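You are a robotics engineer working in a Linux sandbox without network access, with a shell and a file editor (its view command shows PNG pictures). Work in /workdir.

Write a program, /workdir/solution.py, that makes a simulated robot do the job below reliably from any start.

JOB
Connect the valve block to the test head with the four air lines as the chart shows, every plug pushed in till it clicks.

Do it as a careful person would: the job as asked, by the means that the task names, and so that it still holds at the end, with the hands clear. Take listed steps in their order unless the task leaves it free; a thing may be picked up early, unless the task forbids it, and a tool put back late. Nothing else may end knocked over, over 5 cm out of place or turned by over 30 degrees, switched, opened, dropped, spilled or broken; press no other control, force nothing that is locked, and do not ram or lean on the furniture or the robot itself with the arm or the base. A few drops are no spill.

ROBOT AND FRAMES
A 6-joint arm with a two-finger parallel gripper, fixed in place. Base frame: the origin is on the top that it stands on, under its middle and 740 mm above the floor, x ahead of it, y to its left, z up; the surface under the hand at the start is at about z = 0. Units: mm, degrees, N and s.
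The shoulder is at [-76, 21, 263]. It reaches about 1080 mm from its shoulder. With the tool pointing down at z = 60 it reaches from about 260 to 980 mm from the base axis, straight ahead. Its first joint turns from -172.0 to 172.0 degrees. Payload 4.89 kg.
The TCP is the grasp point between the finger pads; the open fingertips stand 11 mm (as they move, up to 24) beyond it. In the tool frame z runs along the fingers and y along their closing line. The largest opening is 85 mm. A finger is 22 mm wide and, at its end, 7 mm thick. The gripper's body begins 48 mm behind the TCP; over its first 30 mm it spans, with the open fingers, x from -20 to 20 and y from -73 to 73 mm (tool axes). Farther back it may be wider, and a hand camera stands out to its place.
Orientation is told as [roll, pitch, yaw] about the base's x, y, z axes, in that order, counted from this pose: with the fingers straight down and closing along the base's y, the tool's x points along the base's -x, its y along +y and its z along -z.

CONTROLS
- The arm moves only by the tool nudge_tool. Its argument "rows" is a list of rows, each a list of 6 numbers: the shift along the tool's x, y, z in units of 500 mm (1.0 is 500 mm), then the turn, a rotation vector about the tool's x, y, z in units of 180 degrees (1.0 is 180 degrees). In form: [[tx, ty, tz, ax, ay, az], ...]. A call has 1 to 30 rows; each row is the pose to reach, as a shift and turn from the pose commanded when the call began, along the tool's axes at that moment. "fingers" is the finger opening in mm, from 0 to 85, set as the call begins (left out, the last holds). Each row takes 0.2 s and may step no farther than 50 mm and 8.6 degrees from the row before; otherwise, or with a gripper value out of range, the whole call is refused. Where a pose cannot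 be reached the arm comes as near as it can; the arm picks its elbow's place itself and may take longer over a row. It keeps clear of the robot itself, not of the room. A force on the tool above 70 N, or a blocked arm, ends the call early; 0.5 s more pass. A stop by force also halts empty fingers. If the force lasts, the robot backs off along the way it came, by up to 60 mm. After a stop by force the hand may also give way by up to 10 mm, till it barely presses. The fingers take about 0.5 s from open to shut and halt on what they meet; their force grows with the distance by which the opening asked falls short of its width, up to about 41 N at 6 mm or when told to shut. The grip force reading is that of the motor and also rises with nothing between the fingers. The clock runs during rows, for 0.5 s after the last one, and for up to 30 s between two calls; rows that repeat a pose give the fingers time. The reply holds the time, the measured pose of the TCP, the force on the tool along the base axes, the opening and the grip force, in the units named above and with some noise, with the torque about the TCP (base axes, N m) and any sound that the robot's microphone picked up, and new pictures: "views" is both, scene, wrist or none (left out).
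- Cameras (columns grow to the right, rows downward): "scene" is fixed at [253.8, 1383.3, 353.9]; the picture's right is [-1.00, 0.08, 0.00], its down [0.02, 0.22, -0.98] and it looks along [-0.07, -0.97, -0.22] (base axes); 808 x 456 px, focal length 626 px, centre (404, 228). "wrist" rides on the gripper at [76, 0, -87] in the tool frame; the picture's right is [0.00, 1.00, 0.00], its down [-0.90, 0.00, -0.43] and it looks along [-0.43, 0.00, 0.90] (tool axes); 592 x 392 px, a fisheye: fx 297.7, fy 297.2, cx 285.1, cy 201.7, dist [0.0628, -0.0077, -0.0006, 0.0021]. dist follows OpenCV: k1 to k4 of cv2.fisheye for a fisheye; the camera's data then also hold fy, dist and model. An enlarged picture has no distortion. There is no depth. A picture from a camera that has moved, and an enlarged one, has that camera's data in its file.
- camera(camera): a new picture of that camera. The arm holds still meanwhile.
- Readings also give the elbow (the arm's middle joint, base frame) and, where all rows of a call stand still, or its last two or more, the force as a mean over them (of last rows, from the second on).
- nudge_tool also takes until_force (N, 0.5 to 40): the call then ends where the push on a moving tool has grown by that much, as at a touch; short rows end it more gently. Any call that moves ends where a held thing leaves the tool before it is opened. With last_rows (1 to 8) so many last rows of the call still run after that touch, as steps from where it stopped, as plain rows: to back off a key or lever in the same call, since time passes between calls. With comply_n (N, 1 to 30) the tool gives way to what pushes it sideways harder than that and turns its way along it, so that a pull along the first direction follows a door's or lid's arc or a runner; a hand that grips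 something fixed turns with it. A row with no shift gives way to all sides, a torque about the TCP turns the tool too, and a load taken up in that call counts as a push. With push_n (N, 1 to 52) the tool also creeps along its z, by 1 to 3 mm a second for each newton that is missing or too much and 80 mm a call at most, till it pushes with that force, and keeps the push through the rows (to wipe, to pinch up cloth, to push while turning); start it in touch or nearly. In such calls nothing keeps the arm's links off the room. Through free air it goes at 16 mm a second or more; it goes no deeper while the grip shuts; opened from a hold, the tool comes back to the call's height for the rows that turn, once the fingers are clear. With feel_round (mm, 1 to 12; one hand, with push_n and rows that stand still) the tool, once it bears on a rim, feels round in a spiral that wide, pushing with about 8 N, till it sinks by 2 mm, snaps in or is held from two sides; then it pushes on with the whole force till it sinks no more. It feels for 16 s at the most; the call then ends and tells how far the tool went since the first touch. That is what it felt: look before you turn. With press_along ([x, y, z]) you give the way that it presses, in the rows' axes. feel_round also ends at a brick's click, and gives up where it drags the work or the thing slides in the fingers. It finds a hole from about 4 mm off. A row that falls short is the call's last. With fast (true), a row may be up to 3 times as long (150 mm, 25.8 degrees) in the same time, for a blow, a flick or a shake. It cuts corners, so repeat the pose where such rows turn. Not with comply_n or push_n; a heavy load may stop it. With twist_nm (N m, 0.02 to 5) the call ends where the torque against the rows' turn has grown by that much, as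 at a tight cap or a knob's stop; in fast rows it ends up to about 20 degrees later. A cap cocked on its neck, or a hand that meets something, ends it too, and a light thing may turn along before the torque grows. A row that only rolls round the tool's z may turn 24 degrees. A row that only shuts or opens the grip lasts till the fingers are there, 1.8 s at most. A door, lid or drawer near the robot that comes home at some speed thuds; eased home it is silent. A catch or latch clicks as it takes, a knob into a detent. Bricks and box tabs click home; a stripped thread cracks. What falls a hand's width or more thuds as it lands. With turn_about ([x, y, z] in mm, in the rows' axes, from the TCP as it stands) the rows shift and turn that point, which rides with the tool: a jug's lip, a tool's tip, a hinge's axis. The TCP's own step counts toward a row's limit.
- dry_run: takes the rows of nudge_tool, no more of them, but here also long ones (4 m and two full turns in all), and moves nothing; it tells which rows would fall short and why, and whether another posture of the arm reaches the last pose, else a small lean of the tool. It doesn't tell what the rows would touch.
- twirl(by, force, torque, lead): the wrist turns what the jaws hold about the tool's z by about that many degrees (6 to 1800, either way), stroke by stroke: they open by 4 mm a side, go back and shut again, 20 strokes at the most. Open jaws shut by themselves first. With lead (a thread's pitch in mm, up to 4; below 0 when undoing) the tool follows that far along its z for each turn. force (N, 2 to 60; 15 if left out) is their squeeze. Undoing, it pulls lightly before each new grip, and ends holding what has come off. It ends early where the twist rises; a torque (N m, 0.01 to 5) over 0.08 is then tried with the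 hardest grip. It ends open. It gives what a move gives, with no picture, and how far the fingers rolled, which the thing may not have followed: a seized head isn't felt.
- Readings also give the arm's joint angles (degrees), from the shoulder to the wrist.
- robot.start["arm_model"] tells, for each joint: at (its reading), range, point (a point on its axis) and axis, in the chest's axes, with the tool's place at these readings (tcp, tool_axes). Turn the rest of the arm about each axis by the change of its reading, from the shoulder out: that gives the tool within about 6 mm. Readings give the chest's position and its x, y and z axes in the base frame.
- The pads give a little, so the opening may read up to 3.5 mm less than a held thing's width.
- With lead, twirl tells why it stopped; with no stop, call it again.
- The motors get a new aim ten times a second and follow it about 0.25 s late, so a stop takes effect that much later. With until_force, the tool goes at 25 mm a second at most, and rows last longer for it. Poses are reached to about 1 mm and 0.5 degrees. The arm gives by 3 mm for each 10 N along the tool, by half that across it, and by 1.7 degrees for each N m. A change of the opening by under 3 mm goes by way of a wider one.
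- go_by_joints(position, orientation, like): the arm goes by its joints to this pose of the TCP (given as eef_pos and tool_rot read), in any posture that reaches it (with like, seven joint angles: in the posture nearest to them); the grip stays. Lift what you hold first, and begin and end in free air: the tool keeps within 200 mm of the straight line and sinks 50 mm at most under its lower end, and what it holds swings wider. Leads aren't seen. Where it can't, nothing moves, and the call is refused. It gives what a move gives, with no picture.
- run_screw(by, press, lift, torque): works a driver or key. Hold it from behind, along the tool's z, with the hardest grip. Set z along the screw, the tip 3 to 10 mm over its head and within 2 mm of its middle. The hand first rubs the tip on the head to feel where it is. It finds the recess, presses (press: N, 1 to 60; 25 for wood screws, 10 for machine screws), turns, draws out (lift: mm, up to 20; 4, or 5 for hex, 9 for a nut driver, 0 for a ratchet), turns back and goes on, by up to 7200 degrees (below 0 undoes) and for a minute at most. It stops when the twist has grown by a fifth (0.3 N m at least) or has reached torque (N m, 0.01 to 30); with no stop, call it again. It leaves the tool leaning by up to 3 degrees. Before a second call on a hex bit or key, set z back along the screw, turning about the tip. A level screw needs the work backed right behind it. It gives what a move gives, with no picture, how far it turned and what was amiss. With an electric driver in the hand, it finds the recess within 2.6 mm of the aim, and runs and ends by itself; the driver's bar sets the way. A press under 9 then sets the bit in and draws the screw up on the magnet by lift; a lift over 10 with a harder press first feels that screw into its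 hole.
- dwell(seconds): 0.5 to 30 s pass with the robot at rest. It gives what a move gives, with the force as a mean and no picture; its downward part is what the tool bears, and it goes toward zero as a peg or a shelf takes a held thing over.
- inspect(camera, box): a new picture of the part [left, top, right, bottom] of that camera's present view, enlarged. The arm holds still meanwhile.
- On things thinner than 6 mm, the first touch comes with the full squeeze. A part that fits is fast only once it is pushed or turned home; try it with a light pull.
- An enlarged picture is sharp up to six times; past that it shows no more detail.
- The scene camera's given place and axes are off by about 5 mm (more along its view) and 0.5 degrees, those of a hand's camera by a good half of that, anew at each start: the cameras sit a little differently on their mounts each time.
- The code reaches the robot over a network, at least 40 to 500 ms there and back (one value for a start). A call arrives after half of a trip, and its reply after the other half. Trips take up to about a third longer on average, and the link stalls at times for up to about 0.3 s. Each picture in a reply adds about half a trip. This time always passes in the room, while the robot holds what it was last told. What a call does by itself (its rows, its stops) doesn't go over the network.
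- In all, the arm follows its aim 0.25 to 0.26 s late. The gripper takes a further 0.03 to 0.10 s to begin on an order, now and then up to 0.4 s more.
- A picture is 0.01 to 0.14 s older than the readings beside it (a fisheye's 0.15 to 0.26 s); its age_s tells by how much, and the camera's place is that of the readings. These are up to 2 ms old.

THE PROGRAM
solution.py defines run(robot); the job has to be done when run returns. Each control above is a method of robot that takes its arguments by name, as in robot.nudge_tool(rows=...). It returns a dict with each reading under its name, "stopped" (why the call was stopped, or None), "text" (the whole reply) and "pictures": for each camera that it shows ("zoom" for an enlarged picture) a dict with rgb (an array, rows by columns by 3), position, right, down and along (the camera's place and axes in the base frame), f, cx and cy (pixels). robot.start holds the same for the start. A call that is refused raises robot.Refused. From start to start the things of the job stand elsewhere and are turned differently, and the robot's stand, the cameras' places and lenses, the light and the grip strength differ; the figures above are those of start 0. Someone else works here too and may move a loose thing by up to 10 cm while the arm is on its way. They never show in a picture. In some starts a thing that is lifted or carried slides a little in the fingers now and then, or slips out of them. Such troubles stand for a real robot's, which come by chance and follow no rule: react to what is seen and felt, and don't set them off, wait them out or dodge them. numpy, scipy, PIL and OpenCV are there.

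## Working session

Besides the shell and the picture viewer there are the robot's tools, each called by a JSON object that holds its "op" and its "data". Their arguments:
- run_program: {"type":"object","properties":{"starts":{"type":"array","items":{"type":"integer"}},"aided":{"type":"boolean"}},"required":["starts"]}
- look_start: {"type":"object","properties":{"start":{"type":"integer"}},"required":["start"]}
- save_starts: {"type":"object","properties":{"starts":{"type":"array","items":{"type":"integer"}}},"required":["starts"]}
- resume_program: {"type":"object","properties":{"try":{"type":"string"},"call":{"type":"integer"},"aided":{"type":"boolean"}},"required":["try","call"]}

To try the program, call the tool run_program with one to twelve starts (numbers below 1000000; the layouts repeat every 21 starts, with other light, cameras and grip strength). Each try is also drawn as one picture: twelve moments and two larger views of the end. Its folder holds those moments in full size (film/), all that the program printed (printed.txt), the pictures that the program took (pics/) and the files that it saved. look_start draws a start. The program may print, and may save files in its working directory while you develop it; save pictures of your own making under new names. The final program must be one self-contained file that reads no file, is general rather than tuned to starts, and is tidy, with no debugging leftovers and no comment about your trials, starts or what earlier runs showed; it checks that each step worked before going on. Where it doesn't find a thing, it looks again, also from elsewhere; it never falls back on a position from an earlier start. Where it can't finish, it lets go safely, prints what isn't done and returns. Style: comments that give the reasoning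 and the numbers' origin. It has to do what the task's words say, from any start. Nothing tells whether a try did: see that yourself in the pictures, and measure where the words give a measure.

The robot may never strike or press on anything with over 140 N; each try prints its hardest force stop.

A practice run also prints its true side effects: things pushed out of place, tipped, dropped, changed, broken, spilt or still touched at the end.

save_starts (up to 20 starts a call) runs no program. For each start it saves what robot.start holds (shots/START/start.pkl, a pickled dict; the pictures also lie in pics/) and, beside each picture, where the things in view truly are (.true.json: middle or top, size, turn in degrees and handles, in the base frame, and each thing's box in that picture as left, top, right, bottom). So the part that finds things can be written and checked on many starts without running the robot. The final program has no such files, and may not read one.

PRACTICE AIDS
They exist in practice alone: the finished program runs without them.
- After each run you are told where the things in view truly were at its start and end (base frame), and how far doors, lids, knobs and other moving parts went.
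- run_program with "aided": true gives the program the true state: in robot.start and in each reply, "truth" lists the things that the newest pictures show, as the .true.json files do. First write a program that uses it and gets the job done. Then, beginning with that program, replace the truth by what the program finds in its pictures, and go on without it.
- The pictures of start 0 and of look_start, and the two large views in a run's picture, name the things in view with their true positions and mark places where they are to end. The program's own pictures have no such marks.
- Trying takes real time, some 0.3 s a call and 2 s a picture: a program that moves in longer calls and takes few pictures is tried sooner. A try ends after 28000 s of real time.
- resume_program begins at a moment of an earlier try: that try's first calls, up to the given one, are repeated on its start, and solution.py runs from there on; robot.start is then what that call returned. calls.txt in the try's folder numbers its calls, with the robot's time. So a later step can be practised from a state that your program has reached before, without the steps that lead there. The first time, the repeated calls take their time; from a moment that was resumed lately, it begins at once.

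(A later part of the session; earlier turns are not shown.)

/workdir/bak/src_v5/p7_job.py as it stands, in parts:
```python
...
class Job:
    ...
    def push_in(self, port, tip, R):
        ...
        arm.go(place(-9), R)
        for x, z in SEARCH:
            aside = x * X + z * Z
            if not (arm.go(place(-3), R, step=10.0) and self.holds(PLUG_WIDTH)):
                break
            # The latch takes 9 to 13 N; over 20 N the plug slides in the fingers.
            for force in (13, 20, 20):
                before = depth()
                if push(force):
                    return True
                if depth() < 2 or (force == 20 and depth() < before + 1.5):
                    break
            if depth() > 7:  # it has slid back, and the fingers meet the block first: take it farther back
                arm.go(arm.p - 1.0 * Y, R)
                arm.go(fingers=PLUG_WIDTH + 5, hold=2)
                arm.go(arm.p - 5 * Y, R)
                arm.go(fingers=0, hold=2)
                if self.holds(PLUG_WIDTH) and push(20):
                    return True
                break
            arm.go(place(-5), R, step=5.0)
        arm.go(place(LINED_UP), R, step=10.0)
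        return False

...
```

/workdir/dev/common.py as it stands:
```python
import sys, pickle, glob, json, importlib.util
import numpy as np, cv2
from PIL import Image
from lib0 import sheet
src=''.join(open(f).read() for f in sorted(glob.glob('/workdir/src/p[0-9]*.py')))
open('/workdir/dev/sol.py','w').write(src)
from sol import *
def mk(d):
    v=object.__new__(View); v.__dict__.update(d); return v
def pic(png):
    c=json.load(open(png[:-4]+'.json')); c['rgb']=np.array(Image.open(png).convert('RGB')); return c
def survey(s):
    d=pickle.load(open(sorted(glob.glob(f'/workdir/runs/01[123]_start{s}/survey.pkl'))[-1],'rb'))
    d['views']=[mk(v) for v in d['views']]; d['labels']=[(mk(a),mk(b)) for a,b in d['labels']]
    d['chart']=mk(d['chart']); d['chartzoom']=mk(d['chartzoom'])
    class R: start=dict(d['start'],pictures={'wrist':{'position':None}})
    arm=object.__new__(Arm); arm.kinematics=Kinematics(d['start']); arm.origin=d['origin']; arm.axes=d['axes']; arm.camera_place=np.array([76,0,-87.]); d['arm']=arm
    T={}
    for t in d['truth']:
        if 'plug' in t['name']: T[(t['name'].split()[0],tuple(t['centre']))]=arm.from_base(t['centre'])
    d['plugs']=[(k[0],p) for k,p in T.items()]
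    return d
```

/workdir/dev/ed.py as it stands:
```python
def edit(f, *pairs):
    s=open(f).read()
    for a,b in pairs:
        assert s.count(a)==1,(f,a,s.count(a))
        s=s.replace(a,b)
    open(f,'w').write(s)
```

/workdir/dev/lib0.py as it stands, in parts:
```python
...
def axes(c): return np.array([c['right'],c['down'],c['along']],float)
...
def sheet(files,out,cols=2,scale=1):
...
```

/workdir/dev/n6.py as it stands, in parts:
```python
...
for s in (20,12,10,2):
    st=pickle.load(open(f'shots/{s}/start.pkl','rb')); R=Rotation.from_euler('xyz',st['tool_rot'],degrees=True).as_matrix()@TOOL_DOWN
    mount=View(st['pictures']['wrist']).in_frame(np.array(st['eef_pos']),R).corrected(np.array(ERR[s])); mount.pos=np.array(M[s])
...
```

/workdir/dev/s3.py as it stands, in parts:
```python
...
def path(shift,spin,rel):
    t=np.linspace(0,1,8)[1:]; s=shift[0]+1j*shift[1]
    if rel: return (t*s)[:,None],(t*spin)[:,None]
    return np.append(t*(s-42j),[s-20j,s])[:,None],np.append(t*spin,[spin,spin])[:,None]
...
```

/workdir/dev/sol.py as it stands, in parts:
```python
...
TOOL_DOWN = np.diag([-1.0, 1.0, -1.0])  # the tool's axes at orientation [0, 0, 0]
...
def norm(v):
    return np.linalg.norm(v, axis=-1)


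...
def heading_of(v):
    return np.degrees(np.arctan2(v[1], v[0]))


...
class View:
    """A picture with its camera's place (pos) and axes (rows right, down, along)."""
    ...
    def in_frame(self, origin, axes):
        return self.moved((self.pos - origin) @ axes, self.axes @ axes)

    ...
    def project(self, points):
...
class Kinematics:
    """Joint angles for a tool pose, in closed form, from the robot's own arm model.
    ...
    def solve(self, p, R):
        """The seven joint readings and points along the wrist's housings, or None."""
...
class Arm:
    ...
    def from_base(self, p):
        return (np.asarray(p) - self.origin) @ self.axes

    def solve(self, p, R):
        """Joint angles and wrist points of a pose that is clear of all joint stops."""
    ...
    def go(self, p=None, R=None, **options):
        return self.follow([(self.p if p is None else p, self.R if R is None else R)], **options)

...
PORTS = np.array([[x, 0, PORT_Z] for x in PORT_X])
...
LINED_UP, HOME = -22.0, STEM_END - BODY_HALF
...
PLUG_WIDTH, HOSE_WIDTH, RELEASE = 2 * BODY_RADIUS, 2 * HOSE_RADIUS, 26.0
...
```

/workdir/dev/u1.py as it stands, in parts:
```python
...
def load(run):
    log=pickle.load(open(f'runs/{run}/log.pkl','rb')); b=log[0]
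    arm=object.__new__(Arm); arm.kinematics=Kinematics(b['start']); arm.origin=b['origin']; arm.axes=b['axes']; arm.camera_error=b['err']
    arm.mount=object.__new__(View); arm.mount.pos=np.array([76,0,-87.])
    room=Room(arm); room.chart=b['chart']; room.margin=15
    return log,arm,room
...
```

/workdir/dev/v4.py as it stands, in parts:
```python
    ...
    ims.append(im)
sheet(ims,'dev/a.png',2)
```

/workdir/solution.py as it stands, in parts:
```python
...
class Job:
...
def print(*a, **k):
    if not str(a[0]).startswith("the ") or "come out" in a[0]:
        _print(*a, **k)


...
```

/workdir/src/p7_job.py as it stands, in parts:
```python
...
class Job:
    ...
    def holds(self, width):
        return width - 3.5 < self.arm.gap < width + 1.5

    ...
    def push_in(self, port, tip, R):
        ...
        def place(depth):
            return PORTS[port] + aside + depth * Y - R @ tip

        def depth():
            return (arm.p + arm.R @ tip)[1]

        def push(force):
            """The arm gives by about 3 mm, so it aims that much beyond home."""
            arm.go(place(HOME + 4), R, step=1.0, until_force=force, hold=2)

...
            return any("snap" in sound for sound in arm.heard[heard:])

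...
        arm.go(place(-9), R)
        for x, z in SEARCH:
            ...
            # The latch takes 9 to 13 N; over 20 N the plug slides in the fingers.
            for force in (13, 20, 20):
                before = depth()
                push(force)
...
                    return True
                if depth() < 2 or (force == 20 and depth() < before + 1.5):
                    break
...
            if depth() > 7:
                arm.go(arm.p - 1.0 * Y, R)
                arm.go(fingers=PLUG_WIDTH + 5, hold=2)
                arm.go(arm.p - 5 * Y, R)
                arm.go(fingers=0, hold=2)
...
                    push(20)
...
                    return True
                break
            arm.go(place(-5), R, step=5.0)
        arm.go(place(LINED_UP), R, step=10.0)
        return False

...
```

{"op": "run_program", "data": {"starts": [17,38,59,80]}}

```text
start 17: the program ran to its end; ended at 718 s after 329 calls; force stops 0; side effects: none; picture: runs/036_start17/film.png
truly, at the start (base frame, mm): blue air line middle [520.0, 344.0, 4.0]; blue air plug middle [795.0, 338.0, 7.0], turned 93.0 degrees; blue air plug middle [246.0, 337.0, 7.0], turned 96.0 degrees; yellow air line middle [676.0, 357.0, 27.0]; yellow air plug middle [925.0, 444.0, 7.0], turned -86.0 degrees; yellow air plug middle [496.0, 176.0, 74.0], turned -162.0 degrees; green air line middle [515.0, 282.0, 4.0]; green air plug middle [791.0, 271.0, 7.0], turned 80.0 degrees; green air plug middle [239.0, 293.0, 7.0], turned 84.0 degrees; red air line middle [468.0, 307.0, 35.0]; red air plug middle [370.0, 243.0, 13.0], turned 130.0 degrees; red air plug middle [300.0, 403.0, 8.0], turned -110.0 degrees
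truly, at the end (base frame, mm): blue air line middle [508.0, 369.0, 19.0]; blue air plug middle [674.0, 246.0, 40.0], turned -177.0 degrees; blue air plug middle [365.0, 246.0, 40.0], turned 66.0 degrees; yellow air line middle [512.0, 381.0, 25.0]; yellow air plug middle [635.0, 246.0, 40.0], turned 178.0 degrees; yellow air plug middle [445.0, 246.0, 39.0], turned -166.0 degrees; green air line middle [466.0, 375.0, 19.0]; green air plug middle [595.0, 246.0, 40.0], turned -7.0 degrees; green air plug middle [325.0, 246.0, 40.0], turned -180.0 degrees; red air line middle [486.0, 385.0, 23.0]; red air plug middle [555.0, 246.0, 40.0], turned 2.0 degrees; red air plug middle [405.0, 246.0, 40.0], turned -3.0 degrees
bench [675.3 235.8   0. ] -179.83 [ 1.16 -0.4   4.42  0.47  0.09 -0.29] {'r': (3, 5), 'g': (2, 7), 'y': (1, 4), 'b': (0, 6)}
     by (373 -168 7) w 14.0 shift (320 0) -30 lift 98 score 15 True
  t54 tow red 3 (303 -9 14) seen -> True
     lean 30 room 7.0 slip [0.0, -0.0] [0.5 13.4 -0.4 F9 snap]
  t134 connect red 3 (334 -24 7) 61 -> True
     by (201 -188 4) w 7.0 shift (169 62) -30 lift 36 score 21 True
  t185 tow yellow 4 (306 -160 7) seen -> True
     lean -18 room 12.0 slip [0.0, -0.0] [0.6 9.4 -0.5 F-4] [0.3 12.2 -0.2 F14 snap]
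  t253 connect red 5 (563 -195 7) -2 -> True
     lean 18 room 12.0 slip [-0.0, 0.0] [0.6 11.6 0.0 F-3] [0.5 12.0 0.1 F9] [0.4 12.0 0.0 F6] [0.5 11.9 0.0 F-0] [-0.5 9.3 -1.2 F-0] [0.1 9.3 -0.4 F1] [0.1 11.4 -0.5 F15 snap]
  t311 connect yellow 1 (-67 -183 7) 178 -> True
     lean -18 room 12.0 slip [-0.0, 0.0] [-0.2 -0.0 0.7 F1] [0.7 10.1 -1.7 F-3] [0.7 12.5 -1.5 F10 snap]
  t369 connect yellow 4 (480 -138 7) 15 -> True
     lean 18 room 12.0 slip [0.0, 0.0] [0.6 12.3 -0.3 F-4] [0.5 12.3 -0.4 F7] [0.5 12.4 -0.3 F3] [0.5 12.4 -0.3 F0] [-0.9 9.3 0.6 F1] [0.1 9.1 0.2 F0 snap] [0.3 11.0 0.5 F17] [-1.2 -16.0 -0.2 F-0 pop]
  t431 connect blue 0 (-117 -103 7) -178 -> False
     lean -30 room 12.0 slip [0.0, -0.0] [0.2 9.6 0.5 F-2] [0.2 12.6 0.3 F12 snap]
  t510 connect blue 6 (424 -126 7) 1 -> True
     lean 18 room 12.0 slip [0.0, 0.0] [0.4 13.3 0.2 F9 snap]
  t565 connect blue 0 (-137 -94 7) 164 -> True
     lean 18 room 12.0 slip [-0.0, 0.0] [0.2 13.7 0.0 F10 snap]
  t610 connect green 2 (-113 -36 7) 179 -> True
     lean -30 room 12.0 slip [0.0, 0.0] [0.3 9.7 0.2 F-2] [0.0 12.2 0.3 F11 snap]
  t660 connect green 7 (477 -51 7) 31 -> True
all four lines are connected as the chart shows

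start 38: the program ran to its end; ended at 840 s after 354 calls; force stops 0; side effects: none; picture: runs/036_start38/film.png
truly, at the start (base frame, mm): blue air line middle [520.0, 343.0, 4.0]; blue air plug middle [795.0, 338.0, 7.0], turned 93.0 degrees; blue air plug middle [246.0, 337.0, 7.0], turned 96.0 degrees; yellow air line middle [676.0, 357.0, 27.0]; yellow air plug middle [926.0, 443.0, 7.0], turned -86.0 degrees; yellow air plug middle [496.0, 176.0, 74.0], turned -162.0 degrees; green air line middle [515.0, 282.0, 4.0]; green air plug middle [791.0, 271.0, 7.0], turned 80.0 degrees; green air plug middle [239.0, 293.0, 7.0], turned 84.0 degrees; red air line middle [468.0, 306.0, 35.0]; red air plug middle [370.0, 243.0, 13.0], turned 130.0 degrees; red air plug middle [300.0, 403.0, 8.0], turned -110.0 degrees
truly, at the end (base frame, mm): blue air line middle [508.0, 368.0, 18.0]; blue air plug middle [675.0, 246.0, 40.0], turned -178.0 degrees; blue air plug middle [365.0, 247.0, 40.0], turned 165.0 degrees; yellow air line middle [507.0, 377.0, 24.0]; yellow air plug middle [635.0, 246.0, 40.0], turned -171.0 degrees; yellow air plug middle [445.0, 246.0, 40.0], turned 6.0 degrees; green air line middle [461.0, 376.0, 19.0]; green air plug middle [595.0, 246.0, 40.0], turned -175.0 degrees; green air plug middle [325.0, 246.0, 40.0], turned -178.0 degrees; red air line middle [481.0, 386.0, 22.0]; red air plug middle [555.0, 246.0, 40.0], turned 2.0 degrees; red air plug middle [405.0, 246.0, 40.0], turned -18.0 degrees
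bench [675.1 236.2   0. ] -179.85 [ 2.02  2.22 -1.61 -0.22  0.17  0.07] {'r': (3, 5), 'g': (2, 7), 'y': (1, 4), 'b': (0, 6)}
     by (373 -167 7) w 14.0 shift (320 0) -30 lift 98 score 15 True
  t60 tow red 3 (303 -8 14) seen -> True
     by (322 -160 4) w 7.0 shift (0 0) 60 lift 38 score -1 True
  t144 tow red 3 (345 -21 7) seen -> True
     by (337 -131 8) w 14.0 shift (8 44) 0 lift 35 score 26 True
  t211 tow yellow 4 (337 -131 8) seen -> True
     lean -18 room 2.1 slip [0.0, -0.0] [-0.2 8.7 1.0 F-1] [-0.1 9.8 0.8 F-0] [-0.1 9.8 0.8 F-4] [-0.1 9.7 0.8 F0] [-0.1 3.2 0.8 F-1] [-0.1 3.3 0.7 F0] [-0.1 7.7 0.7 F2 snap]
  t281 connect yellow 4 (346 -89 7) 20 -> True
     lean 18 room 12.0 slip [0.0, 0.0] [-0.1 13.7 -0.9 F10 snap]
  t364 connect yellow 1 (-197 -219 7) 176 -> True
     t 455 heard None stop stopped in row 4: the force on the tool changed by as much a F (-0 -1 0) at (417 -106 26) gap 26.6
     lean -30 room 12.0 slip [0.0, 0.0] [0.2 11.7 -0.4 F-6 snap]
  t437 connect blue 6 (428 -103 7) 9 -> True
     lean 18 room 12.0 slip [0.0, 0.0] [0.1 13.7 -0.4 F10 snap]
  t510 connect blue 0 (-134 -97 7) 161 -> True
     by (143 -151 7) w 14.0 shift (-8 44) -30 lift 37 score 40 True
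  t579 tow red 3 (143 -151 7) seen -> True
     lean 18 room 12.0 slip [0.0, 0.0] [0.3 13.3 -0.3 F11 snap]
  t623 connect red 3 (129 -111 7) 150 -> True
     lean -18 room 12.0 slip [0.0, -0.0] [-0.4 10.6 0.2 F-0] [-0.3 14.4 0.4 F9 snap]
  t672 connect red 5 (559 -187 7) 5 -> True
     lean 18 room 12.0 slip [0.0, 0.0] [0.3 13.2 0.1 F15 snap]
  t733 connect green 2 (-114 -35 7) 178 -> True
     lean -30 room 12.0 slip [0.0, -0.0] [-0.1 13.4 -0.4 F11 snap]
  t782 connect green 7 (469 -53 7) 33 -> True
all four lines are connected as the chart shows

start 59: the program ran to its end; ended at 522 s after 278 calls; force stops 0; side effects: none; picture: runs/036_start59/film.png
truly, at the start (base frame, mm): blue air line middle [520.0, 344.0, 4.0]; blue air plug middle [795.0, 338.0, 7.0], turned 93.0 degrees; blue air plug middle [246.0, 337.0, 7.0], turned 96.0 degrees; yellow air line middle [676.0, 357.0, 27.0]; yellow air plug middle [925.0, 444.0, 7.0], turned -86.0 degrees; yellow air plug middle [496.0, 176.0, 74.0], turned -162.0 degrees; green air line middle [515.0, 282.0, 4.0]; green air plug middle [791.0, 271.0, 7.0], turned 80.0 degrees; green air plug middle [239.0, 293.0, 7.0], turned 84.0 degrees; red air line middle [468.0, 307.0, 35.0]; red air plug middle [370.0, 243.0, 13.0], turned 130.0 degrees; red air plug middle [300.0, 403.0, 8.0], turned -110.0 degrees
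truly, at the end (base frame, mm): blue air line middle [507.0, 368.0, 19.0]; blue air plug middle [675.0, 246.0, 40.0], turned -178.0 degrees; blue air plug middle [365.0, 246.0, 40.0], turned -180.0 degrees; yellow air line middle [508.0, 378.0, 26.0]; yellow air plug middle [635.0, 246.0, 40.0], turned -7.0 degrees; yellow air plug middle [445.0, 246.0, 40.0], turned 0.0 degrees; green air line middle [461.0, 377.0, 20.0]; green air plug middle [595.0, 247.0, 40.0], turned 161.0 degrees; green air plug middle [325.0, 246.0, 40.0], turned -172.0 degrees; red air line middle [482.0, 386.0, 22.0]; red air plug middle [555.0, 246.0, 40.0], turned 5.0 degrees; red air plug middle [405.0, 246.0, 40.0], turned -11.0 degrees
bench [675.3 235.5   0. ] -179.94 [ 3.2  -1.73 -1.81 -0.14  0.    0.21] {'r': (3, 5), 'g': (2, 7), 'y': (1, 4), 'b': (0, 6)}
     by (373 -167 7) w 14.0 shift (320 0) -30 lift 103 score 13 True
  t45 tow red 3 (303 -8 14) seen -> True
     lean 18 room 12.0 slip [-0.0, 0.0] [0.4 13.2 0.2 F12 snap]
  t119 connect red 3 (284 -28 7) 105 -> True
     by (354 -194 7) w 14.0 shift (61 51) 0 lift 35 score 34 True
  t165 tow yellow 4 (354 -194 7) seen -> True
     lean 18 room 12.0 slip [0.0, -0.0] [0.2 -1.9 -0.3 F-0] [0.4 13.4 0.8 F10 snap]
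  t214 connect yellow 1 (-129 -211 7) -174 -> True
     lean -18 room 2.5 slip [-0.0, 0.0] [0.3 13.2 -0.1 F1 snap]
  t256 connect yellow 4 (465 -118 7) 22 -> True
     lean -18 room 12.0 slip [-0.0, 0.0] [-0.1 10.4 1.0 F-1] [-0.2 13.3 0.8 F9 snap]
  t302 connect red 5 (562 -189 7) 1 -> True
     lean -30 room 12.0 slip [-0.0, 0.0] [0.1 10.5 0.7 F-6] [0.3 12.5 0.4 F9 snap]
  t351 connect blue 6 (427 -101 7) 9 -> True
     lean 18 room 12.0 slip [0.0, 0.0] [0.4 13.5 0.0 F11 snap]
  t397 connect blue 0 (-127 -95 7) 161 -> True
     lean 18 room 12.0 slip [0.0, -0.0] [0.4 11.9 0.4 F-5 snap]
  t434 connect green 2 (-113 -36 7) 179 -> True
     lean -30 room 12.0 slip [0.0, -0.0] [0.2 12.6 0.3 F9 snap]
  t475 connect green 7 (476 -49 7) 30 -> True
all four lines are connected as the chart shows

start 80: the program ran to its end; ended at 683 s after 325 calls; force stops 0; side effects: none; picture: runs/036_start80/film.png
truly, at the start (base frame, mm): blue air line middle [520.0, 344.0, 4.0]; blue air plug middle [795.0, 338.0, 7.0], turned 93.0 degrees; blue air plug middle [246.0, 337.0, 7.0], turned 96.0 degrees; yellow air line middle [676.0, 357.0, 27.0]; yellow air plug middle [925.0, 444.0, 7.0], turned -86.0 degrees; yellow air plug middle [496.0, 176.0, 74.0], turned -162.0 degrees; green air line middle [515.0, 282.0, 4.0]; green air plug middle [791.0, 271.0, 7.0], turned 80.0 degrees; green air plug middle [239.0, 293.0, 7.0], turned 84.0 degrees; red air line middle [468.0, 307.0, 35.0]; red air plug middle [370.0, 243.0, 13.0], turned 130.0 degrees; red air plug middle [300.0, 403.0, 8.0], turned -110.0 degrees
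truly, at the end (base frame, mm): blue air line middle [505.0, 368.0, 18.0]; blue air plug middle [674.0, 247.0, 40.0], turned -173.0 degrees; blue air plug middle [365.0, 246.0, 40.0], turned 38.0 degrees; yellow air line middle [507.0, 377.0, 25.0]; yellow air plug middle [635.0, 246.0, 40.0], turned -5.0 degrees; yellow air plug middle [445.0, 246.0, 40.0], turned 1.0 degrees; green air line middle [461.0, 376.0, 19.0]; green air plug middle [595.0, 247.0, 40.0], turned -10.0 degrees; green air plug middle [325.0, 246.0, 40.0], turned -17.0 degrees; red air line middle [481.0, 386.0, 22.0]; red air plug middle [555.0, 246.0, 40.0], turned 3.0 degrees; red air plug middle [405.0, 246.0, 40.0], turned -4.0 degrees
bench [675.3 235.7   0. ] -179.94 [-3.54 -0.86  0.19 -0.15 -0.08 -0.03] {'r': (3, 5), 'g': (2, 7), 'y': (1, 4), 'b': (0, 6)}
     by (373 -167 7) w 14.0 shift (320 0) -30 lift 104 score 15 True
  t52 tow red 3 (303 -8 14) seen -> True
     lean 30 room 7.9 slip [0.0, 0.0] [0.3 13.6 0.1 F11 snap]
  t132 connect red 3 (344 -24 7) 61 -> True
     by (325 -210 7) w 14.0 shift (61 51) 0 lift 35 score 35 True
  t182 tow yellow 4 (325 -210 7) seen -> True
     lean 18 room 12.0 slip [0.0, 0.0] [0.3 12.8 -1.0 F9 snap]
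  t236 connect yellow 1 (-159 -210 8) -174 -> True
     lean -18 room 5.0 slip [-0.0, 0.0] [0.4 13.9 0.3 F11 snap]
  t284 connect yellow 4 (455 -130 7) 24 -> True
     lean -18 room 12.0 slip [0.0, -0.0] [0.3 11.9 0.2 F-3] [0.2 12.1 0.2 F9] [0.3 12.3 0.3 F8] [0.3 12.3 0.2 F-0] [0.1 9.3 0.2 F0] [-0.2 8.3 0.6 F1 snap] [0.0 10.0 0.5 F1] [0.4 -21.6 -0.4 F0 pop]
  t336 connect red 5 (553 -202 7) 3 -> False
     lean -18 room 12.0 slip [0.0, 0.0] [0.4 10.7 -0.4 F-2] [0.3 13.7 -0.1 F9 snap]
  t420 connect red 5 (554 -204 8) 1 -> True
     lean -30 room 12.0 slip [0.0, 0.0] [0.0 11.2 0.0 F-4] [0.1 13.0 -0.4 F9 snap]
  t476 connect blue 6 (427 -102 7) 9 -> True
     lean 18 room 12.0 slip [0.0, -0.0] [0.2 0.6 0.2 F1] [0.5 9.3 -1.7 F1] [0.7 11.7 -1.7 F13 snap]
  t529 connect blue 0 (-130 -92 7) 161 -> True
     lean 18 room 12.0 slip [0.0, 0.0] [0.3 10.8 -0.2 F-4] [0.3 11.5 -0.2 F10 snap]
  t581 connect green 2 (-114 -36 7) 179 -> True
     lean -30 room 12.0 slip [-0.0, 0.0] [0.3 13.1 -0.4 F11 snap]
  t630 connect green 7 (475 -45 7) 31 -> True
all four lines are connected as the chart shows
```

```bash
cd /workdir && cat > dev/e1.py <<'E'
import sys; sys.path.insert(0,'dev')
from ed import edit
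edit('src/p7_job.py',
('''        def push(force):
            """The arm gives by about 3 mm, so it aims that much beyond home."""
            heard = len(arm.heard)
            arm.go(place(HOME + 4), R, step=1.0, until_force=force, hold=2)
            return any("snap" in sound for sound in arm.heard[heard:])

        aside = np.zeros(3)
''','''        def push(force):
            """The arm gives by about 3 mm, so it aims that much beyond home."""
            arm.go(place(HOME + 4), R, step=1.0, until_force=force, hold=2)

        def clicked():
            return any("snap" in sound for sound in arm.heard[heard:])

        aside, heard = np.zeros(3), len(arm.heard)
'''),
('''                if push(force):
                    return True
''','''                push(force)
                if clicked():
                    return True
'''),
('''            if depth() > 7:  # it has slid back, and the fingers meet the block first: take it farther back
''','''            # Nearly home but no click: it is held askew, or has slid back so that the fingers
            # meet the block first.  A new grip farther back mends both.
            if depth() > 7:
'''),
('''                if self.holds(PLUG_WIDTH) and push(20):
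                    return True
''','''                if self.holds(PLUG_WIDTH) and not clicked():
                    push(20)
                if clicked():
                    return True
'''))
E
python dev/e1.py; grep -n "pop\|come out" runs/0[23]*/printed.txt | cut -c1-60,200-330 | head -30; echo; grep -c "lean" runs/0[23]*/printed.txt | awk -F: '{s+=$2} END{print s" pushes"}'; grep -n "heard [a-z]*pop\|come out" runs/0[23]*/printed.txt | cut -c1-200; grep -h "thud" runs/03*/printed.txt | cut -c1-170
```

```text
runs/036_start17/printed.txt:14:     lean 18 room 12.0 slip .5 F17] [-1.2 -16.0 -0.2 F-0 pop]
runs/036_start80/printed.txt:12:     lean -18 room 12.0 slip5 F1] [0.4 -21.6 -0.4 F0 pop]

251 pushes
     lean -30 room 12.0 slip [0.0, 0.0] [0.0 11.9 -0.1 F-6 thud, thud] [0.0 12.7 -0.1 F9 snap]
```

```bash
cd /workdir && cat src/p*.py | grep -v "# DEV" > /tmp/final.py && python -m pyflakes /tmp/final.py 2>&1 | head; python - <<'E'
import re,ast,collections
s=open('/tmp/final.py').read(); t=ast.parse(s)
names=collections.Counter(re.findall(r'[A-Za-z_]\w*',re.sub(r'""".*?"""|#.*','',s,flags=re.S if 0 else 0)))
defs=set()
for n in ast.walk(t):
    if isinstance(n,(ast.FunctionDef,ast.ClassDef)): defs.add(n.name)
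    if isinstance(n,ast.Name) and isinstance(n.ctx,ast.Store): defs.add(n.id)
    if isinstance(n,ast.Attribute) and isinstance(n.ctx,ast.Store): defs.add(n.attr)
    if isinstance(n,ast.arg): defs.add(n.arg)
print('once:',[d for d in defs if names[d]<2])
loads={n.attr for n in ast.walk(t) if isinstance(n,ast.Attribute) and isinstance(n.ctx,ast.Load)}
print('attr never read:',{n.attr for n in ast.walk(t) if isinstance(n,ast.Attribute) and isinstance(n.ctx,ast.Store)}-loads)
for f in ast.walk(t):
    if isinstance(f,ast.FunctionDef):
        st={n.id for n in ast.walk(f) if isinstance(n,ast.Name) and isinstance(n.ctx,ast.Store)}|{a.arg for a in f.args.args}
        ld={n.id for n in ast.walk(f) if isinstance(n,ast.Name) and isinstance(n.ctx,ast.Load)}
        if st-ld-{'_','self'}: print(f.name,st-ld-{'_','self'})
for i,l in enumerate(s.split('\n'),1):
    if len(l)>120: print(i,len(l),l.strip()[:100])
print(len(s.split('\n')))
E
```

```text
python3.13: No module named pyflakes
once: ['crossing', 'hidden']
attr never read: {'hidden'}
309 122 self.take(self.robot.go_by_joints(position=p.tolist(), orientation=angles.tolist(), like=joints.toli
1107 121 keep = [k for k in clusters(found[:, :3], link) if len(k) > 3 and norm(np.ptp(found[k, :3], axis=0))
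1424 121 if (not leans or (len(leans) == 1 and lean >= leans[0] + 10)) and self.fits(port, hold(reverse, lean
1497 122 goal = Plug((tow.thing.middle + tow.shift) * (1, 1, 0) + 19 * Z, direction(heading_of(tow.thing.axis
1531 121 thing, width = next((plug for plug in line.plugs if norm(plug.middle - course[k]) < 1), None), PLUG_
1555 123 fine = (self.openness(goals) > -10) & (goals[:, 1] > np.clip(course[k, 1], TABLE_FRONT + 30, TABLE_F
1610 124 SEARCH = ((0, 0), (0, -2.2), (0, 2.2), (-2.2, 0), (2.2, 0), (0, -4.4), (0, 4.4), (-2, -2.2), (2, -2.
1649 122 places = [p for p in places if all(norm(unit(p - target) - unit(s.view.pos - target)) > 0.33 for s i
1741 122 return next(self.planner.to_port(task, task.plug, self.balls_round(task), self.least_room(task) - 1,
2013
```

```bash
cd /workdir && cat > dev/v5.py <<'E'
from u1 import *
np.set_printoptions(precision=0,suppress=True,linewidth=170)
done={}
for run in sorted(glob.glob('runs/0[23]*_start*/log.pkl')):
    name=run.split('/')[1]; s=int(name.split('start')[1])
    try: log,arm,room=load(name)
    except Exception: continue
    done[s]=(name,arm,log[0]['start'])
for s in sorted(done,key=lambda s:(s%21,s)):
    name,arm,st=done[s]; v=View(pic(f'runs/{name}/pics/000_scene.png')).in_frame(arm.origin,arm.axes)
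    n=sum('inspect' in l for l in itertools.takewhile(lambda l:'inspect' in l,open(f'runs/{name}/calls.txt')))
    print(s%21,s,'cam',v.pos,'head',round(heading_of(v.axes[2])),'f',v.f[0].round(),'hand',arm.from_base(st['eef_pos']),'base',arm.from_base(np.zeros(3)),'tiles',n)
E
python dev/v5.py
```

```text
0 21 cam [-586. -657.  506.] head 42 f 620.0 hand [ 73. 124. 342.] base [525. 136.   0.] tiles 1
1 22 cam [-650. -575.  498.] head 35 f 621.0 hand [-51.  74. 385.] base [575. 134.   0.] tiles 1
2 23 cam [-315. -920.  500.] head 65 f 626.0 hand [189. -19. 284.] base [575. 235.   0.] tiles 1
3 24 cam [-330. -853.  494.] head 62 f 624.0 hand [277. 247. 372.] base [ 675. -115.    0.] tiles 1
4 4 cam [-616. -693.  348.] head 43 f 626.0 hand [ 277. -238.  371.] base [675. 184.   0.] tiles 1
4 25 cam [-373. -899.  396.] head 62 f 626.0 hand [ 219. -175.  292.] base [675. 185.   0.] tiles 1
5 26 cam [-336. -910.  523.] head 64 f 626.0 hand [ 392. -300.  317.] base [675. 185.   0.] tiles 1
6 27 cam [-689. -569.  380.] head 34 f 602.0 hand [-22. 107. 361.] base [575. 284.   0.] tiles 1
7 28 cam [-203. -917.  514.] head 70 f 626.0 hand [ 487. -232.  359.] base [725. 185.   0.] tiles 1
8 29 cam [-634. -657.  387.] head 40 f 626.0 hand [ 188. -159.  363.] base [725. 185.   0.] tiles 1
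9 30 cam [-522. -724.  527.] head 48 f 592.0 hand [108. -86. 334.] base [575. 185.   0.] tiles 1
10 31 cam [-453. -731.  474.] head 52 f 624.0 hand [291. 335. 394.] base [675. 284.   0.] tiles 1
11 11 cam [-390. -791.  474.] head 56 f 623.0 hand [ 67.  43. 347.] base [575. 235.   0.] tiles 1
11 32 cam [-501. -705.  453.] head 47 f 612.0 hand [  1. 177. 307.] base [576. 234.   0.] tiles 1
12 12 cam [-642. -647.  337.] head 39 f 618.0 hand [ 336. -200.  365.] base [575. 235.   0.] tiles 1
12 33 cam [ 962. -305.  411.] head 171 f 525.0 hand [141. 104. 348.] base [574. 236.   0.] tiles 1
13 34 cam [-418. -858.  446.] head 58 f 626.0 hand [ 258. -140.  373.] base [675. 235.   0.] tiles 1
14 14 cam [ -595. -1165.   464.] head 59 f 626.0 hand [ 399. -174.  294.] base [625. 285.   0.] tiles 1
14 35 cam [-241. -975.  339.] head 70 f 626.0 hand [225.  57. 345.] base [624. 286.   0.] tiles 1
15 36 cam [-301. -925.  360.] head 66 f 626.0 hand [  25. -256.  374.] base [525. 135.   0.] tiles 1
16 37 cam [-618. -667.  505.] head 41 f 626.0 hand [282.  26. 301.] base [675. 285.   0.] tiles 1
17 17 cam [-600. -959.  700.] head 53 f 626.0 hand [133. 320. 367.] base [676. 234.   0.] tiles 1
17 38 cam [ -622. -1059.   634.] head 55 f 626.0 hand [213. -54. 351.] base [676. 234.   0.] tiles 1
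17 59 cam [ -688. -1059.   506.] head 53 f 626.0 hand [ 404. -201.  389.] base [676. 235.   0.] tiles 1
17 80 cam [-507. -706.  355.] head 48 f 563.0 hand [157. 314. 310.] base [676. 235.   0.] tiles 1
18 39 cam [-473. -767.  563.] head 52 f 626.0 hand [ 97.  35. 331.] base [625. 185.   0.] tiles 1
19 40 cam [-639. -670.  350.] head 41 f 626.0 hand [ 429. -244.  358.] base [576. 284.   0.] tiles 1
20 41 cam [ -644. -1006.   718.] head 52 f 626.0 hand [201. 174. 305.] base [725. 135.   0.] tiles 1
```

{"op": "save_starts", "data": {"starts": [2100,2101,2102,2103,2104,2105,2106,2107,2108,2109,2110,2111,2112,2113,2114,2115,2116,2117,2118,2119]}}

```text
shots/2100: start.pkl, pics/000_scene.true.json, pics/000_wrist.true.json
shots/2101: start.pkl, pics/000_scene.true.json, pics/000_wrist.true.json
shots/2102: start.pkl, pics/000_scene.true.json, pics/000_wrist.true.json
shots/2103: start.pkl, pics/000_scene.true.json, pics/000_wrist.true.json
shots/2104: start.pkl, pics/000_scene.true.json, pics/000_wrist.true.json
shots/2105: start.pkl, pics/000_scene.true.json, pics/000_wrist.true.json
shots/2106: start.pkl, pics/000_scene.true.json, pics/000_wrist.true.json
shots/2107: start.pkl, pics/000_scene.true.json, pics/000_wrist.true.json
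shots/2108: start.pkl, pics/000_scene.true.json, pics/000_wrist.true.json
shots/2109: start.pkl, pics/000_scene.true.json, pics/000_wrist.true.json
shots/2110: start.pkl, pics/000_scene.true.json, pics/000_wrist.true.json
shots/2111: start.pkl, pics/000_scene.true.json, pics/000_wrist.true.json
shots/2112: start.pkl, pics/000_scene.true.json, pics/000_wrist.true.json
shots/2113: start.pkl, pics/000_scene.true.json, pics/000_wrist.true.json
shots/2114: start.pkl, pics/000_scene.true.json, pics/000_wrist.true.json
shots/2115: start.pkl, pics/000_scene.true.json, pics/000_wrist.true.json
shots/2116: start.pkl, pics/000_scene.true.json, pics/000_wrist.true.json
shots/2117: start.pkl, pics/000_scene.true.json, pics/000_wrist.true.json
shots/2118: start.pkl, pics/000_scene.true.json, pics/000_wrist.true.json
shots/2119: start.pkl, pics/000_scene.true.json, pics/000_wrist.true.json
```

{"op": "save_starts", "data": {"starts": [2120,2121,2122,2123,2124,2125,2126,2127,2128,2129,2130,2131,2132,2133,2134,2135,2136,2137,2138,2139]}}

```text
shots/2120: start.pkl, pics/000_scene.true.json, pics/000_wrist.true.json
shots/2121: start.pkl, pics/000_scene.true.json, pics/000_wrist.true.json
shots/2122: start.pkl, pics/000_scene.true.json, pics/000_wrist.true.json
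shots/2123: start.pkl, pics/000_scene.true.json, pics/000_wrist.true.json
shots/2124: start.pkl, pics/000_scene.true.json, pics/000_wrist.true.json
shots/2125: start.pkl, pics/000_scene.true.json, pics/000_wrist.true.json
shots/2126: start.pkl, pics/000_scene.true.json, pics/000_wrist.true.json
shots/2127: start.pkl, pics/000_scene.true.json, pics/000_wrist.true.json
shots/2128: start.pkl, pics/000_scene.true.json, pics/000_wrist.true.json
shots/2129: start.pkl, pics/000_scene.true.json, pics/000_wrist.true.json
shots/2130: start.pkl, pics/000_scene.true.json, pics/000_wrist.true.json
shots/2131: start.pkl, pics/000_scene.true.json, pics/000_wrist.true.json
shots/2132: start.pkl, pics/000_scene.true.json, pics/000_wrist.true.json
shots/2133: start.pkl, pics/000_scene.true.json, pics/000_wrist.true.json
shots/2134: start.pkl, pics/000_scene.true.json, pics/000_wrist.true.json
shots/2135: start.pkl, pics/000_scene.true.json, pics/000_wrist.true.json
shots/2136: start.pkl, pics/000_scene.true.json, pics/000_wrist.true.json
shots/2137: start.pkl, pics/000_scene.true.json, pics/000_wrist.true.json
shots/2138: start.pkl, pics/000_scene.true.json, pics/000_wrist.true.json
shots/2139: start.pkl, pics/000_scene.true.json, pics/000_wrist.true.json
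```

{"op": "save_starts", "data": {"starts": [2140,2141,2142,2143,2144,2145,2146,2147,2148,2149,2150,2151,2152,2153,2154,2155,2156,2157,2158,2159]}}

```text
shots/2140: start.pkl, pics/000_scene.true.json, pics/000_wrist.true.json
shots/2141: start.pkl, pics/000_scene.true.json, pics/000_wrist.true.json
shots/2142: start.pkl, pics/000_scene.true.json, pics/000_wrist.true.json
shots/2143: start.pkl, pics/000_scene.true.json, pics/000_wrist.true.json
shots/2144: start.pkl, pics/000_scene.true.json, pics/000_wrist.true.json
shots/2145: start.pkl, pics/000_scene.true.json, pics/000_wrist.true.json
shots/2146: start.pkl, pics/000_scene.true.json, pics/000_wrist.true.json
shots/2147: start.pkl, pics/000_scene.true.json, pics/000_wrist.true.json
shots/2148: start.pkl, pics/000_scene.true.json, pics/000_wrist.true.json
shots/2149: start.pkl, pics/000_scene.true.json, pics/000_wrist.true.json
shots/2150: start.pkl, pics/000_scene.true.json, pics/000_wrist.true.json
shots/2151: start.pkl, pics/000_scene.true.json, pics/000_wrist.true.json
shots/2152: start.pkl, pics/000_scene.true.json, pics/000_wrist.true.json
shots/2153: start.pkl, pics/000_scene.true.json, pics/000_wrist.true.json
shots/2154: start.pkl, pics/000_scene.true.json, pics/000_wrist.true.json
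shots/2155: start.pkl, pics/000_scene.true.json, pics/000_wrist.true.json
shots/2156: start.pkl, pics/000_scene.true.json, pics/000_wrist.true.json
shots/2157: start.pkl, pics/000_scene.true.json, pics/000_wrist.true.json
shots/2158: start.pkl, pics/000_scene.true.json, pics/000_wrist.true.json
shots/2159: start.pkl, pics/000_scene.true.json, pics/000_wrist.true.json
```

{"op": "save_starts", "data": {"starts": [2160,2161,2162,2163,2164,2165,2166,2167,2168,2169,2170,2171,2172,2173,2174,2175,2176,2177,2178,2179]}}

```text
shots/2160: start.pkl, pics/000_scene.true.json, pics/000_wrist.true.json
shots/2161: start.pkl, pics/000_scene.true.json, pics/000_wrist.true.json
shots/2162: start.pkl, pics/000_scene.true.json, pics/000_wrist.true.json
shots/2163: start.pkl, pics/000_scene.true.json, pics/000_wrist.true.json
shots/2164: start.pkl, pics/000_scene.true.json, pics/000_wrist.true.json
shots/2165: start.pkl, pics/000_scene.true.json, pics/000_wrist.true.json
shots/2166: start.pkl, pics/000_scene.true.json, pics/000_wrist.true.json
shots/2167: start.pkl, pics/000_scene.true.json, pics/000_wrist.true.json
shots/2168: start.pkl, pics/000_scene.true.json, pics/000_wrist.true.json
shots/2169: start.pkl, pics/000_scene.true.json, pics/000_wrist.true.json
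shots/2170: start.pkl, pics/000_scene.true.json, pics/000_wrist.true.json
shots/2171: start.pkl, pics/000_scene.true.json, pics/000_wrist.true.json
shots/2172: start.pkl, pics/000_scene.true.json, pics/000_wrist.true.json
shots/2173: start.pkl, pics/000_scene.true.json, pics/000_wrist.true.json
shots/2174: start.pkl, pics/000_scene.true.json, pics/000_wrist.true.json
shots/2175: start.pkl, pics/000_scene.true.json, pics/000_wrist.true.json
shots/2176: start.pkl, pics/000_scene.true.json, pics/000_wrist.true.json
shots/2177: start.pkl, pics/000_scene.true.json, pics/000_wrist.true.json
shots/2178: start.pkl, pics/000_scene.true.json, pics/000_wrist.true.json
shots/2179: start.pkl, pics/000_scene.true.json, pics/000_wrist.true.json
```

{"op": "save_starts", "data": {"starts": [2180,2181,2182,2183,2184,2185,2186,2187,2188,2189,2190,2191,2192,2193,2194,2195,2196,2197,2198,2199]}}

```text
shots/2180: start.pkl, pics/000_scene.true.json, pics/000_wrist.true.json
shots/2181: start.pkl, pics/000_scene.true.json, pics/000_wrist.true.json
shots/2182: start.pkl, pics/000_scene.true.json, pics/000_wrist.true.json
shots/2183: start.pkl, pics/000_scene.true.json, pics/000_wrist.true.json
shots/2184: start.pkl, pics/000_scene.true.json, pics/000_wrist.true.json
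shots/2185: start.pkl, pics/000_scene.true.json, pics/000_wrist.true.json
shots/2186: start.pkl, pics/000_scene.true.json, pics/000_wrist.true.json
shots/2187: start.pkl, pics/000_scene.true.json, pics/000_wrist.true.json
shots/2188: start.pkl, pics/000_scene.true.json, pics/000_wrist.true.json
shots/2189: start.pkl, pics/000_scene.true.json, pics/000_wrist.true.json
shots/2190: start.pkl, pics/000_scene.true.json, pics/000_wrist.true.json
shots/2191: start.pkl, pics/000_scene.true.json, pics/000_wrist.true.json
shots/2192: start.pkl, pics/000_scene.true.json, pics/000_wrist.true.json
shots/2193: start.pkl, pics/000_scene.true.json, pics/000_wrist.true.json
shots/2194: start.pkl, pics/000_scene.true.json, pics/000_wrist.true.json
shots/2195: start.pkl, pics/000_scene.true.json, pics/000_wrist.true.json
shots/2196: start.pkl, pics/000_scene.true.json, pics/000_wrist.true.json
shots/2197: start.pkl, pics/000_scene.true.json, pics/000_wrist.true.json
shots/2198: start.pkl, pics/000_scene.true.json, pics/000_wrist.true.json
shots/2199: start.pkl, pics/000_scene.true.json, pics/000_wrist.true.json
```

```bash
cd /workdir && cat > dev/v6.py <<'E'
from u1 import *
import os
np.set_printoptions(precision=0,suppress=True,linewidth=170)
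frames={}
for run in sorted(glob.glob('runs/0[23]*_start*/log.pkl')):
    name=run.split('/')[1]; s=int(name.split('start')[1])
    try: log,arm,room=load(name)
    except Exception: continue
    frames[s%21]=(arm.origin,arm.axes)
rows=[]
for d in glob.glob('shots/*/start.pkl'):
    s=int(d.split('/')[1]); st=pickle.load(open(d,'rb')); o,A=frames[s%21]
    v=View(st['pictures']['scene']).in_frame(o,A); w=np.array([175,0,40])-v.pos
    kin=Kinematics(st); R=Rotation.from_euler('xyz',st['tool_rot'],degrees=True).as_matrix()@TOOL_DOWN
    u=kin.solve(np.array(st['eef_pos']),R); flip=u is None or np.abs(u[0]-st['joint angles']).max()>10
    rows.append((s,s%21,round(heading_of(w)),round(norm(w)),round(v.f[0]),v.pos,(np.array(st['eef_pos'])-o)@A,flip,np.array(st['joint angles']),v.project(PORTS[[0,7]]).ravel()))
pickle.dump(frames,open('dev/frames.pkl','wb'))
print(len(rows),'starts; headings',np.histogram([r[2] for r in rows],[-180,0,20,30,40,60,80,100,140,160,180])[0])
for r in sorted(rows,key=lambda r:r[2]):
    if not 33<r[2]<80 or r[3]>1500 or r[7]: print(*r[:8],r[8] if r[7] else '',r[9])
H=np.array([r[6] for r in rows]); print(H.min(0),H.max(0))
E
python dev/v6.py
```

```text
160 starts; headings [ 0  0  1 30 82 38  0  0  8  1]
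2137 16 29 1101 626 [-747. -520.  340.] [296.   7. 355.] False  [349. 304. 449. 256.]
2105 5 30 1101 626 [-721. -523.  408.] [132. 184. 287.] False  [347. 305. 449. 247.]
2116 16 31 1114 626 [-721. -532.  435.] [ 486. -329.  356.] False  [349. 298. 451. 237.]
42 0 32 1096 623 [-694. -541.  431.] [ 127. -170.  379.] False  [345. 293. 452. 232.]
2144 2 32 1102 612 [-702. -541.  430.] [ 385. -256.  388.] False  [343. 288. 447. 228.]
27 6 33 1089 602 [-689. -569.  380.] [-22. 107. 361.] False  [346. 285. 454. 234.]
2184 0 33 1085 626 [-703. -565.  337.] [ 158. -100.  323.] False  [345. 301. 457. 254.]
31 10 49 1057 624 [-453. -731.  474.] [291. 335. 394.] True [ 94. -92.   0.  84.  -8.  90.  94.] [338. 310. 498. 256.]
2139 18 152 976 562 [ 946. -404.  482.] [ 310. -120.  346.] False  [473. 194. 564. 288.]
2102 2 152 1013 626 [ 995. -432.  447.] [ 436. -189.  316.] False  [439. 189. 539. 274.]
56 14 154 954 545 [ 990. -392.  342.] [ 16. 212. 298.] False  [465. 235. 555. 301.]
2117 17 157 895 534 [ 926. -319.  408.] [ 401. -101.  383.] False  [484. 243. 566. 335.]
2127 6 159 918 505 [ 924. -293.  483.] [ 306. -286.  383.] False  [478. 227. 544. 326.]
69 6 159 905 522 [ 943. -293.  418.] [ 69.  -2. 298.] False  [479. 236. 550. 327.]
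33 12 159 922 525 [ 962. -305.  411.] [141. 104. 348.] False  [477. 234. 549. 320.]
2162 20 159 920 582 [ 970. -307.  385.] [243.  11. 302.] False  [491. 220. 571. 309.]
2126 5 160 978 574 [1051. -313.  341.] [ 319. -123.  372.] False  [478. 240. 549. 307.]
[ -60. -541.  284.] [567. 335. 394.]
```

```bash
cd /workdir && cat > dev/v7.py <<'E'
from u1 import *
frames=pickle.load(open('dev/frames.pkl','rb')); ims=[]
for s in (2139,2102,56,2117,2127,69,2162,2126,2137,2105,2116,2144):
    st=pickle.load(open(f'shots/{s}/start.pkl','rb')); v=View(st['pictures']['scene']).in_frame(*frames[s%21])
    c=v.project(np.array([175,0,40.])).round().astype(int)
    im=cv2.resize(v.rgb[c[1]-90:c[1]+80,c[0]-100:c[0]+100],None,fx=1.9,fy=1.9,interpolation=cv2.INTER_CUBIC); cv2.putText(im,str(s),(5,20),0,.6,(255,0,255)); ims.append(im)
sheet(ims,'dev/a.png',4)
E
python dev/v7.py
```

```text
(no output)
```

View /workdir/dev/a.png

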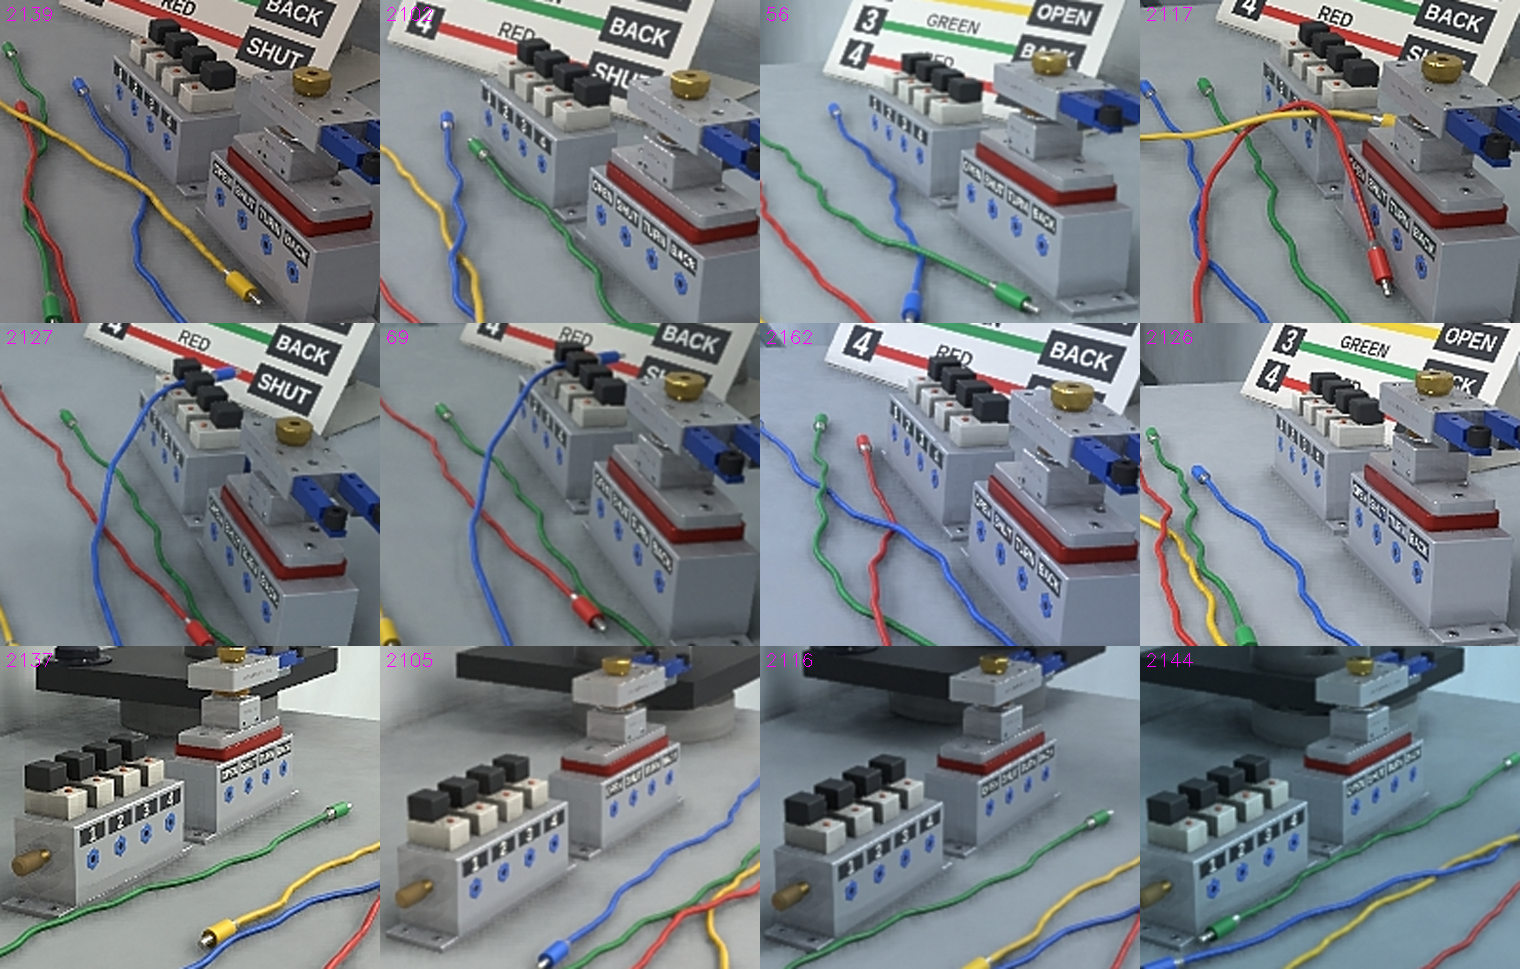

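```bash
cd /workdir && cat > dev/x_prep.py <<'E'


_find = find_bench


def find_bench(*a):
    r = _find(*a)
    print("rough", None if r is None else r.round(1), "calls", a[0].calls, "t", a[0].reply["t"])
    return r


MOST_STEPS = 0
Job.report = lambda self: None
E
cat src/p*.py dev/x_v2.py dev/x_prep.py > solution.py
```

```text
(no output)
```

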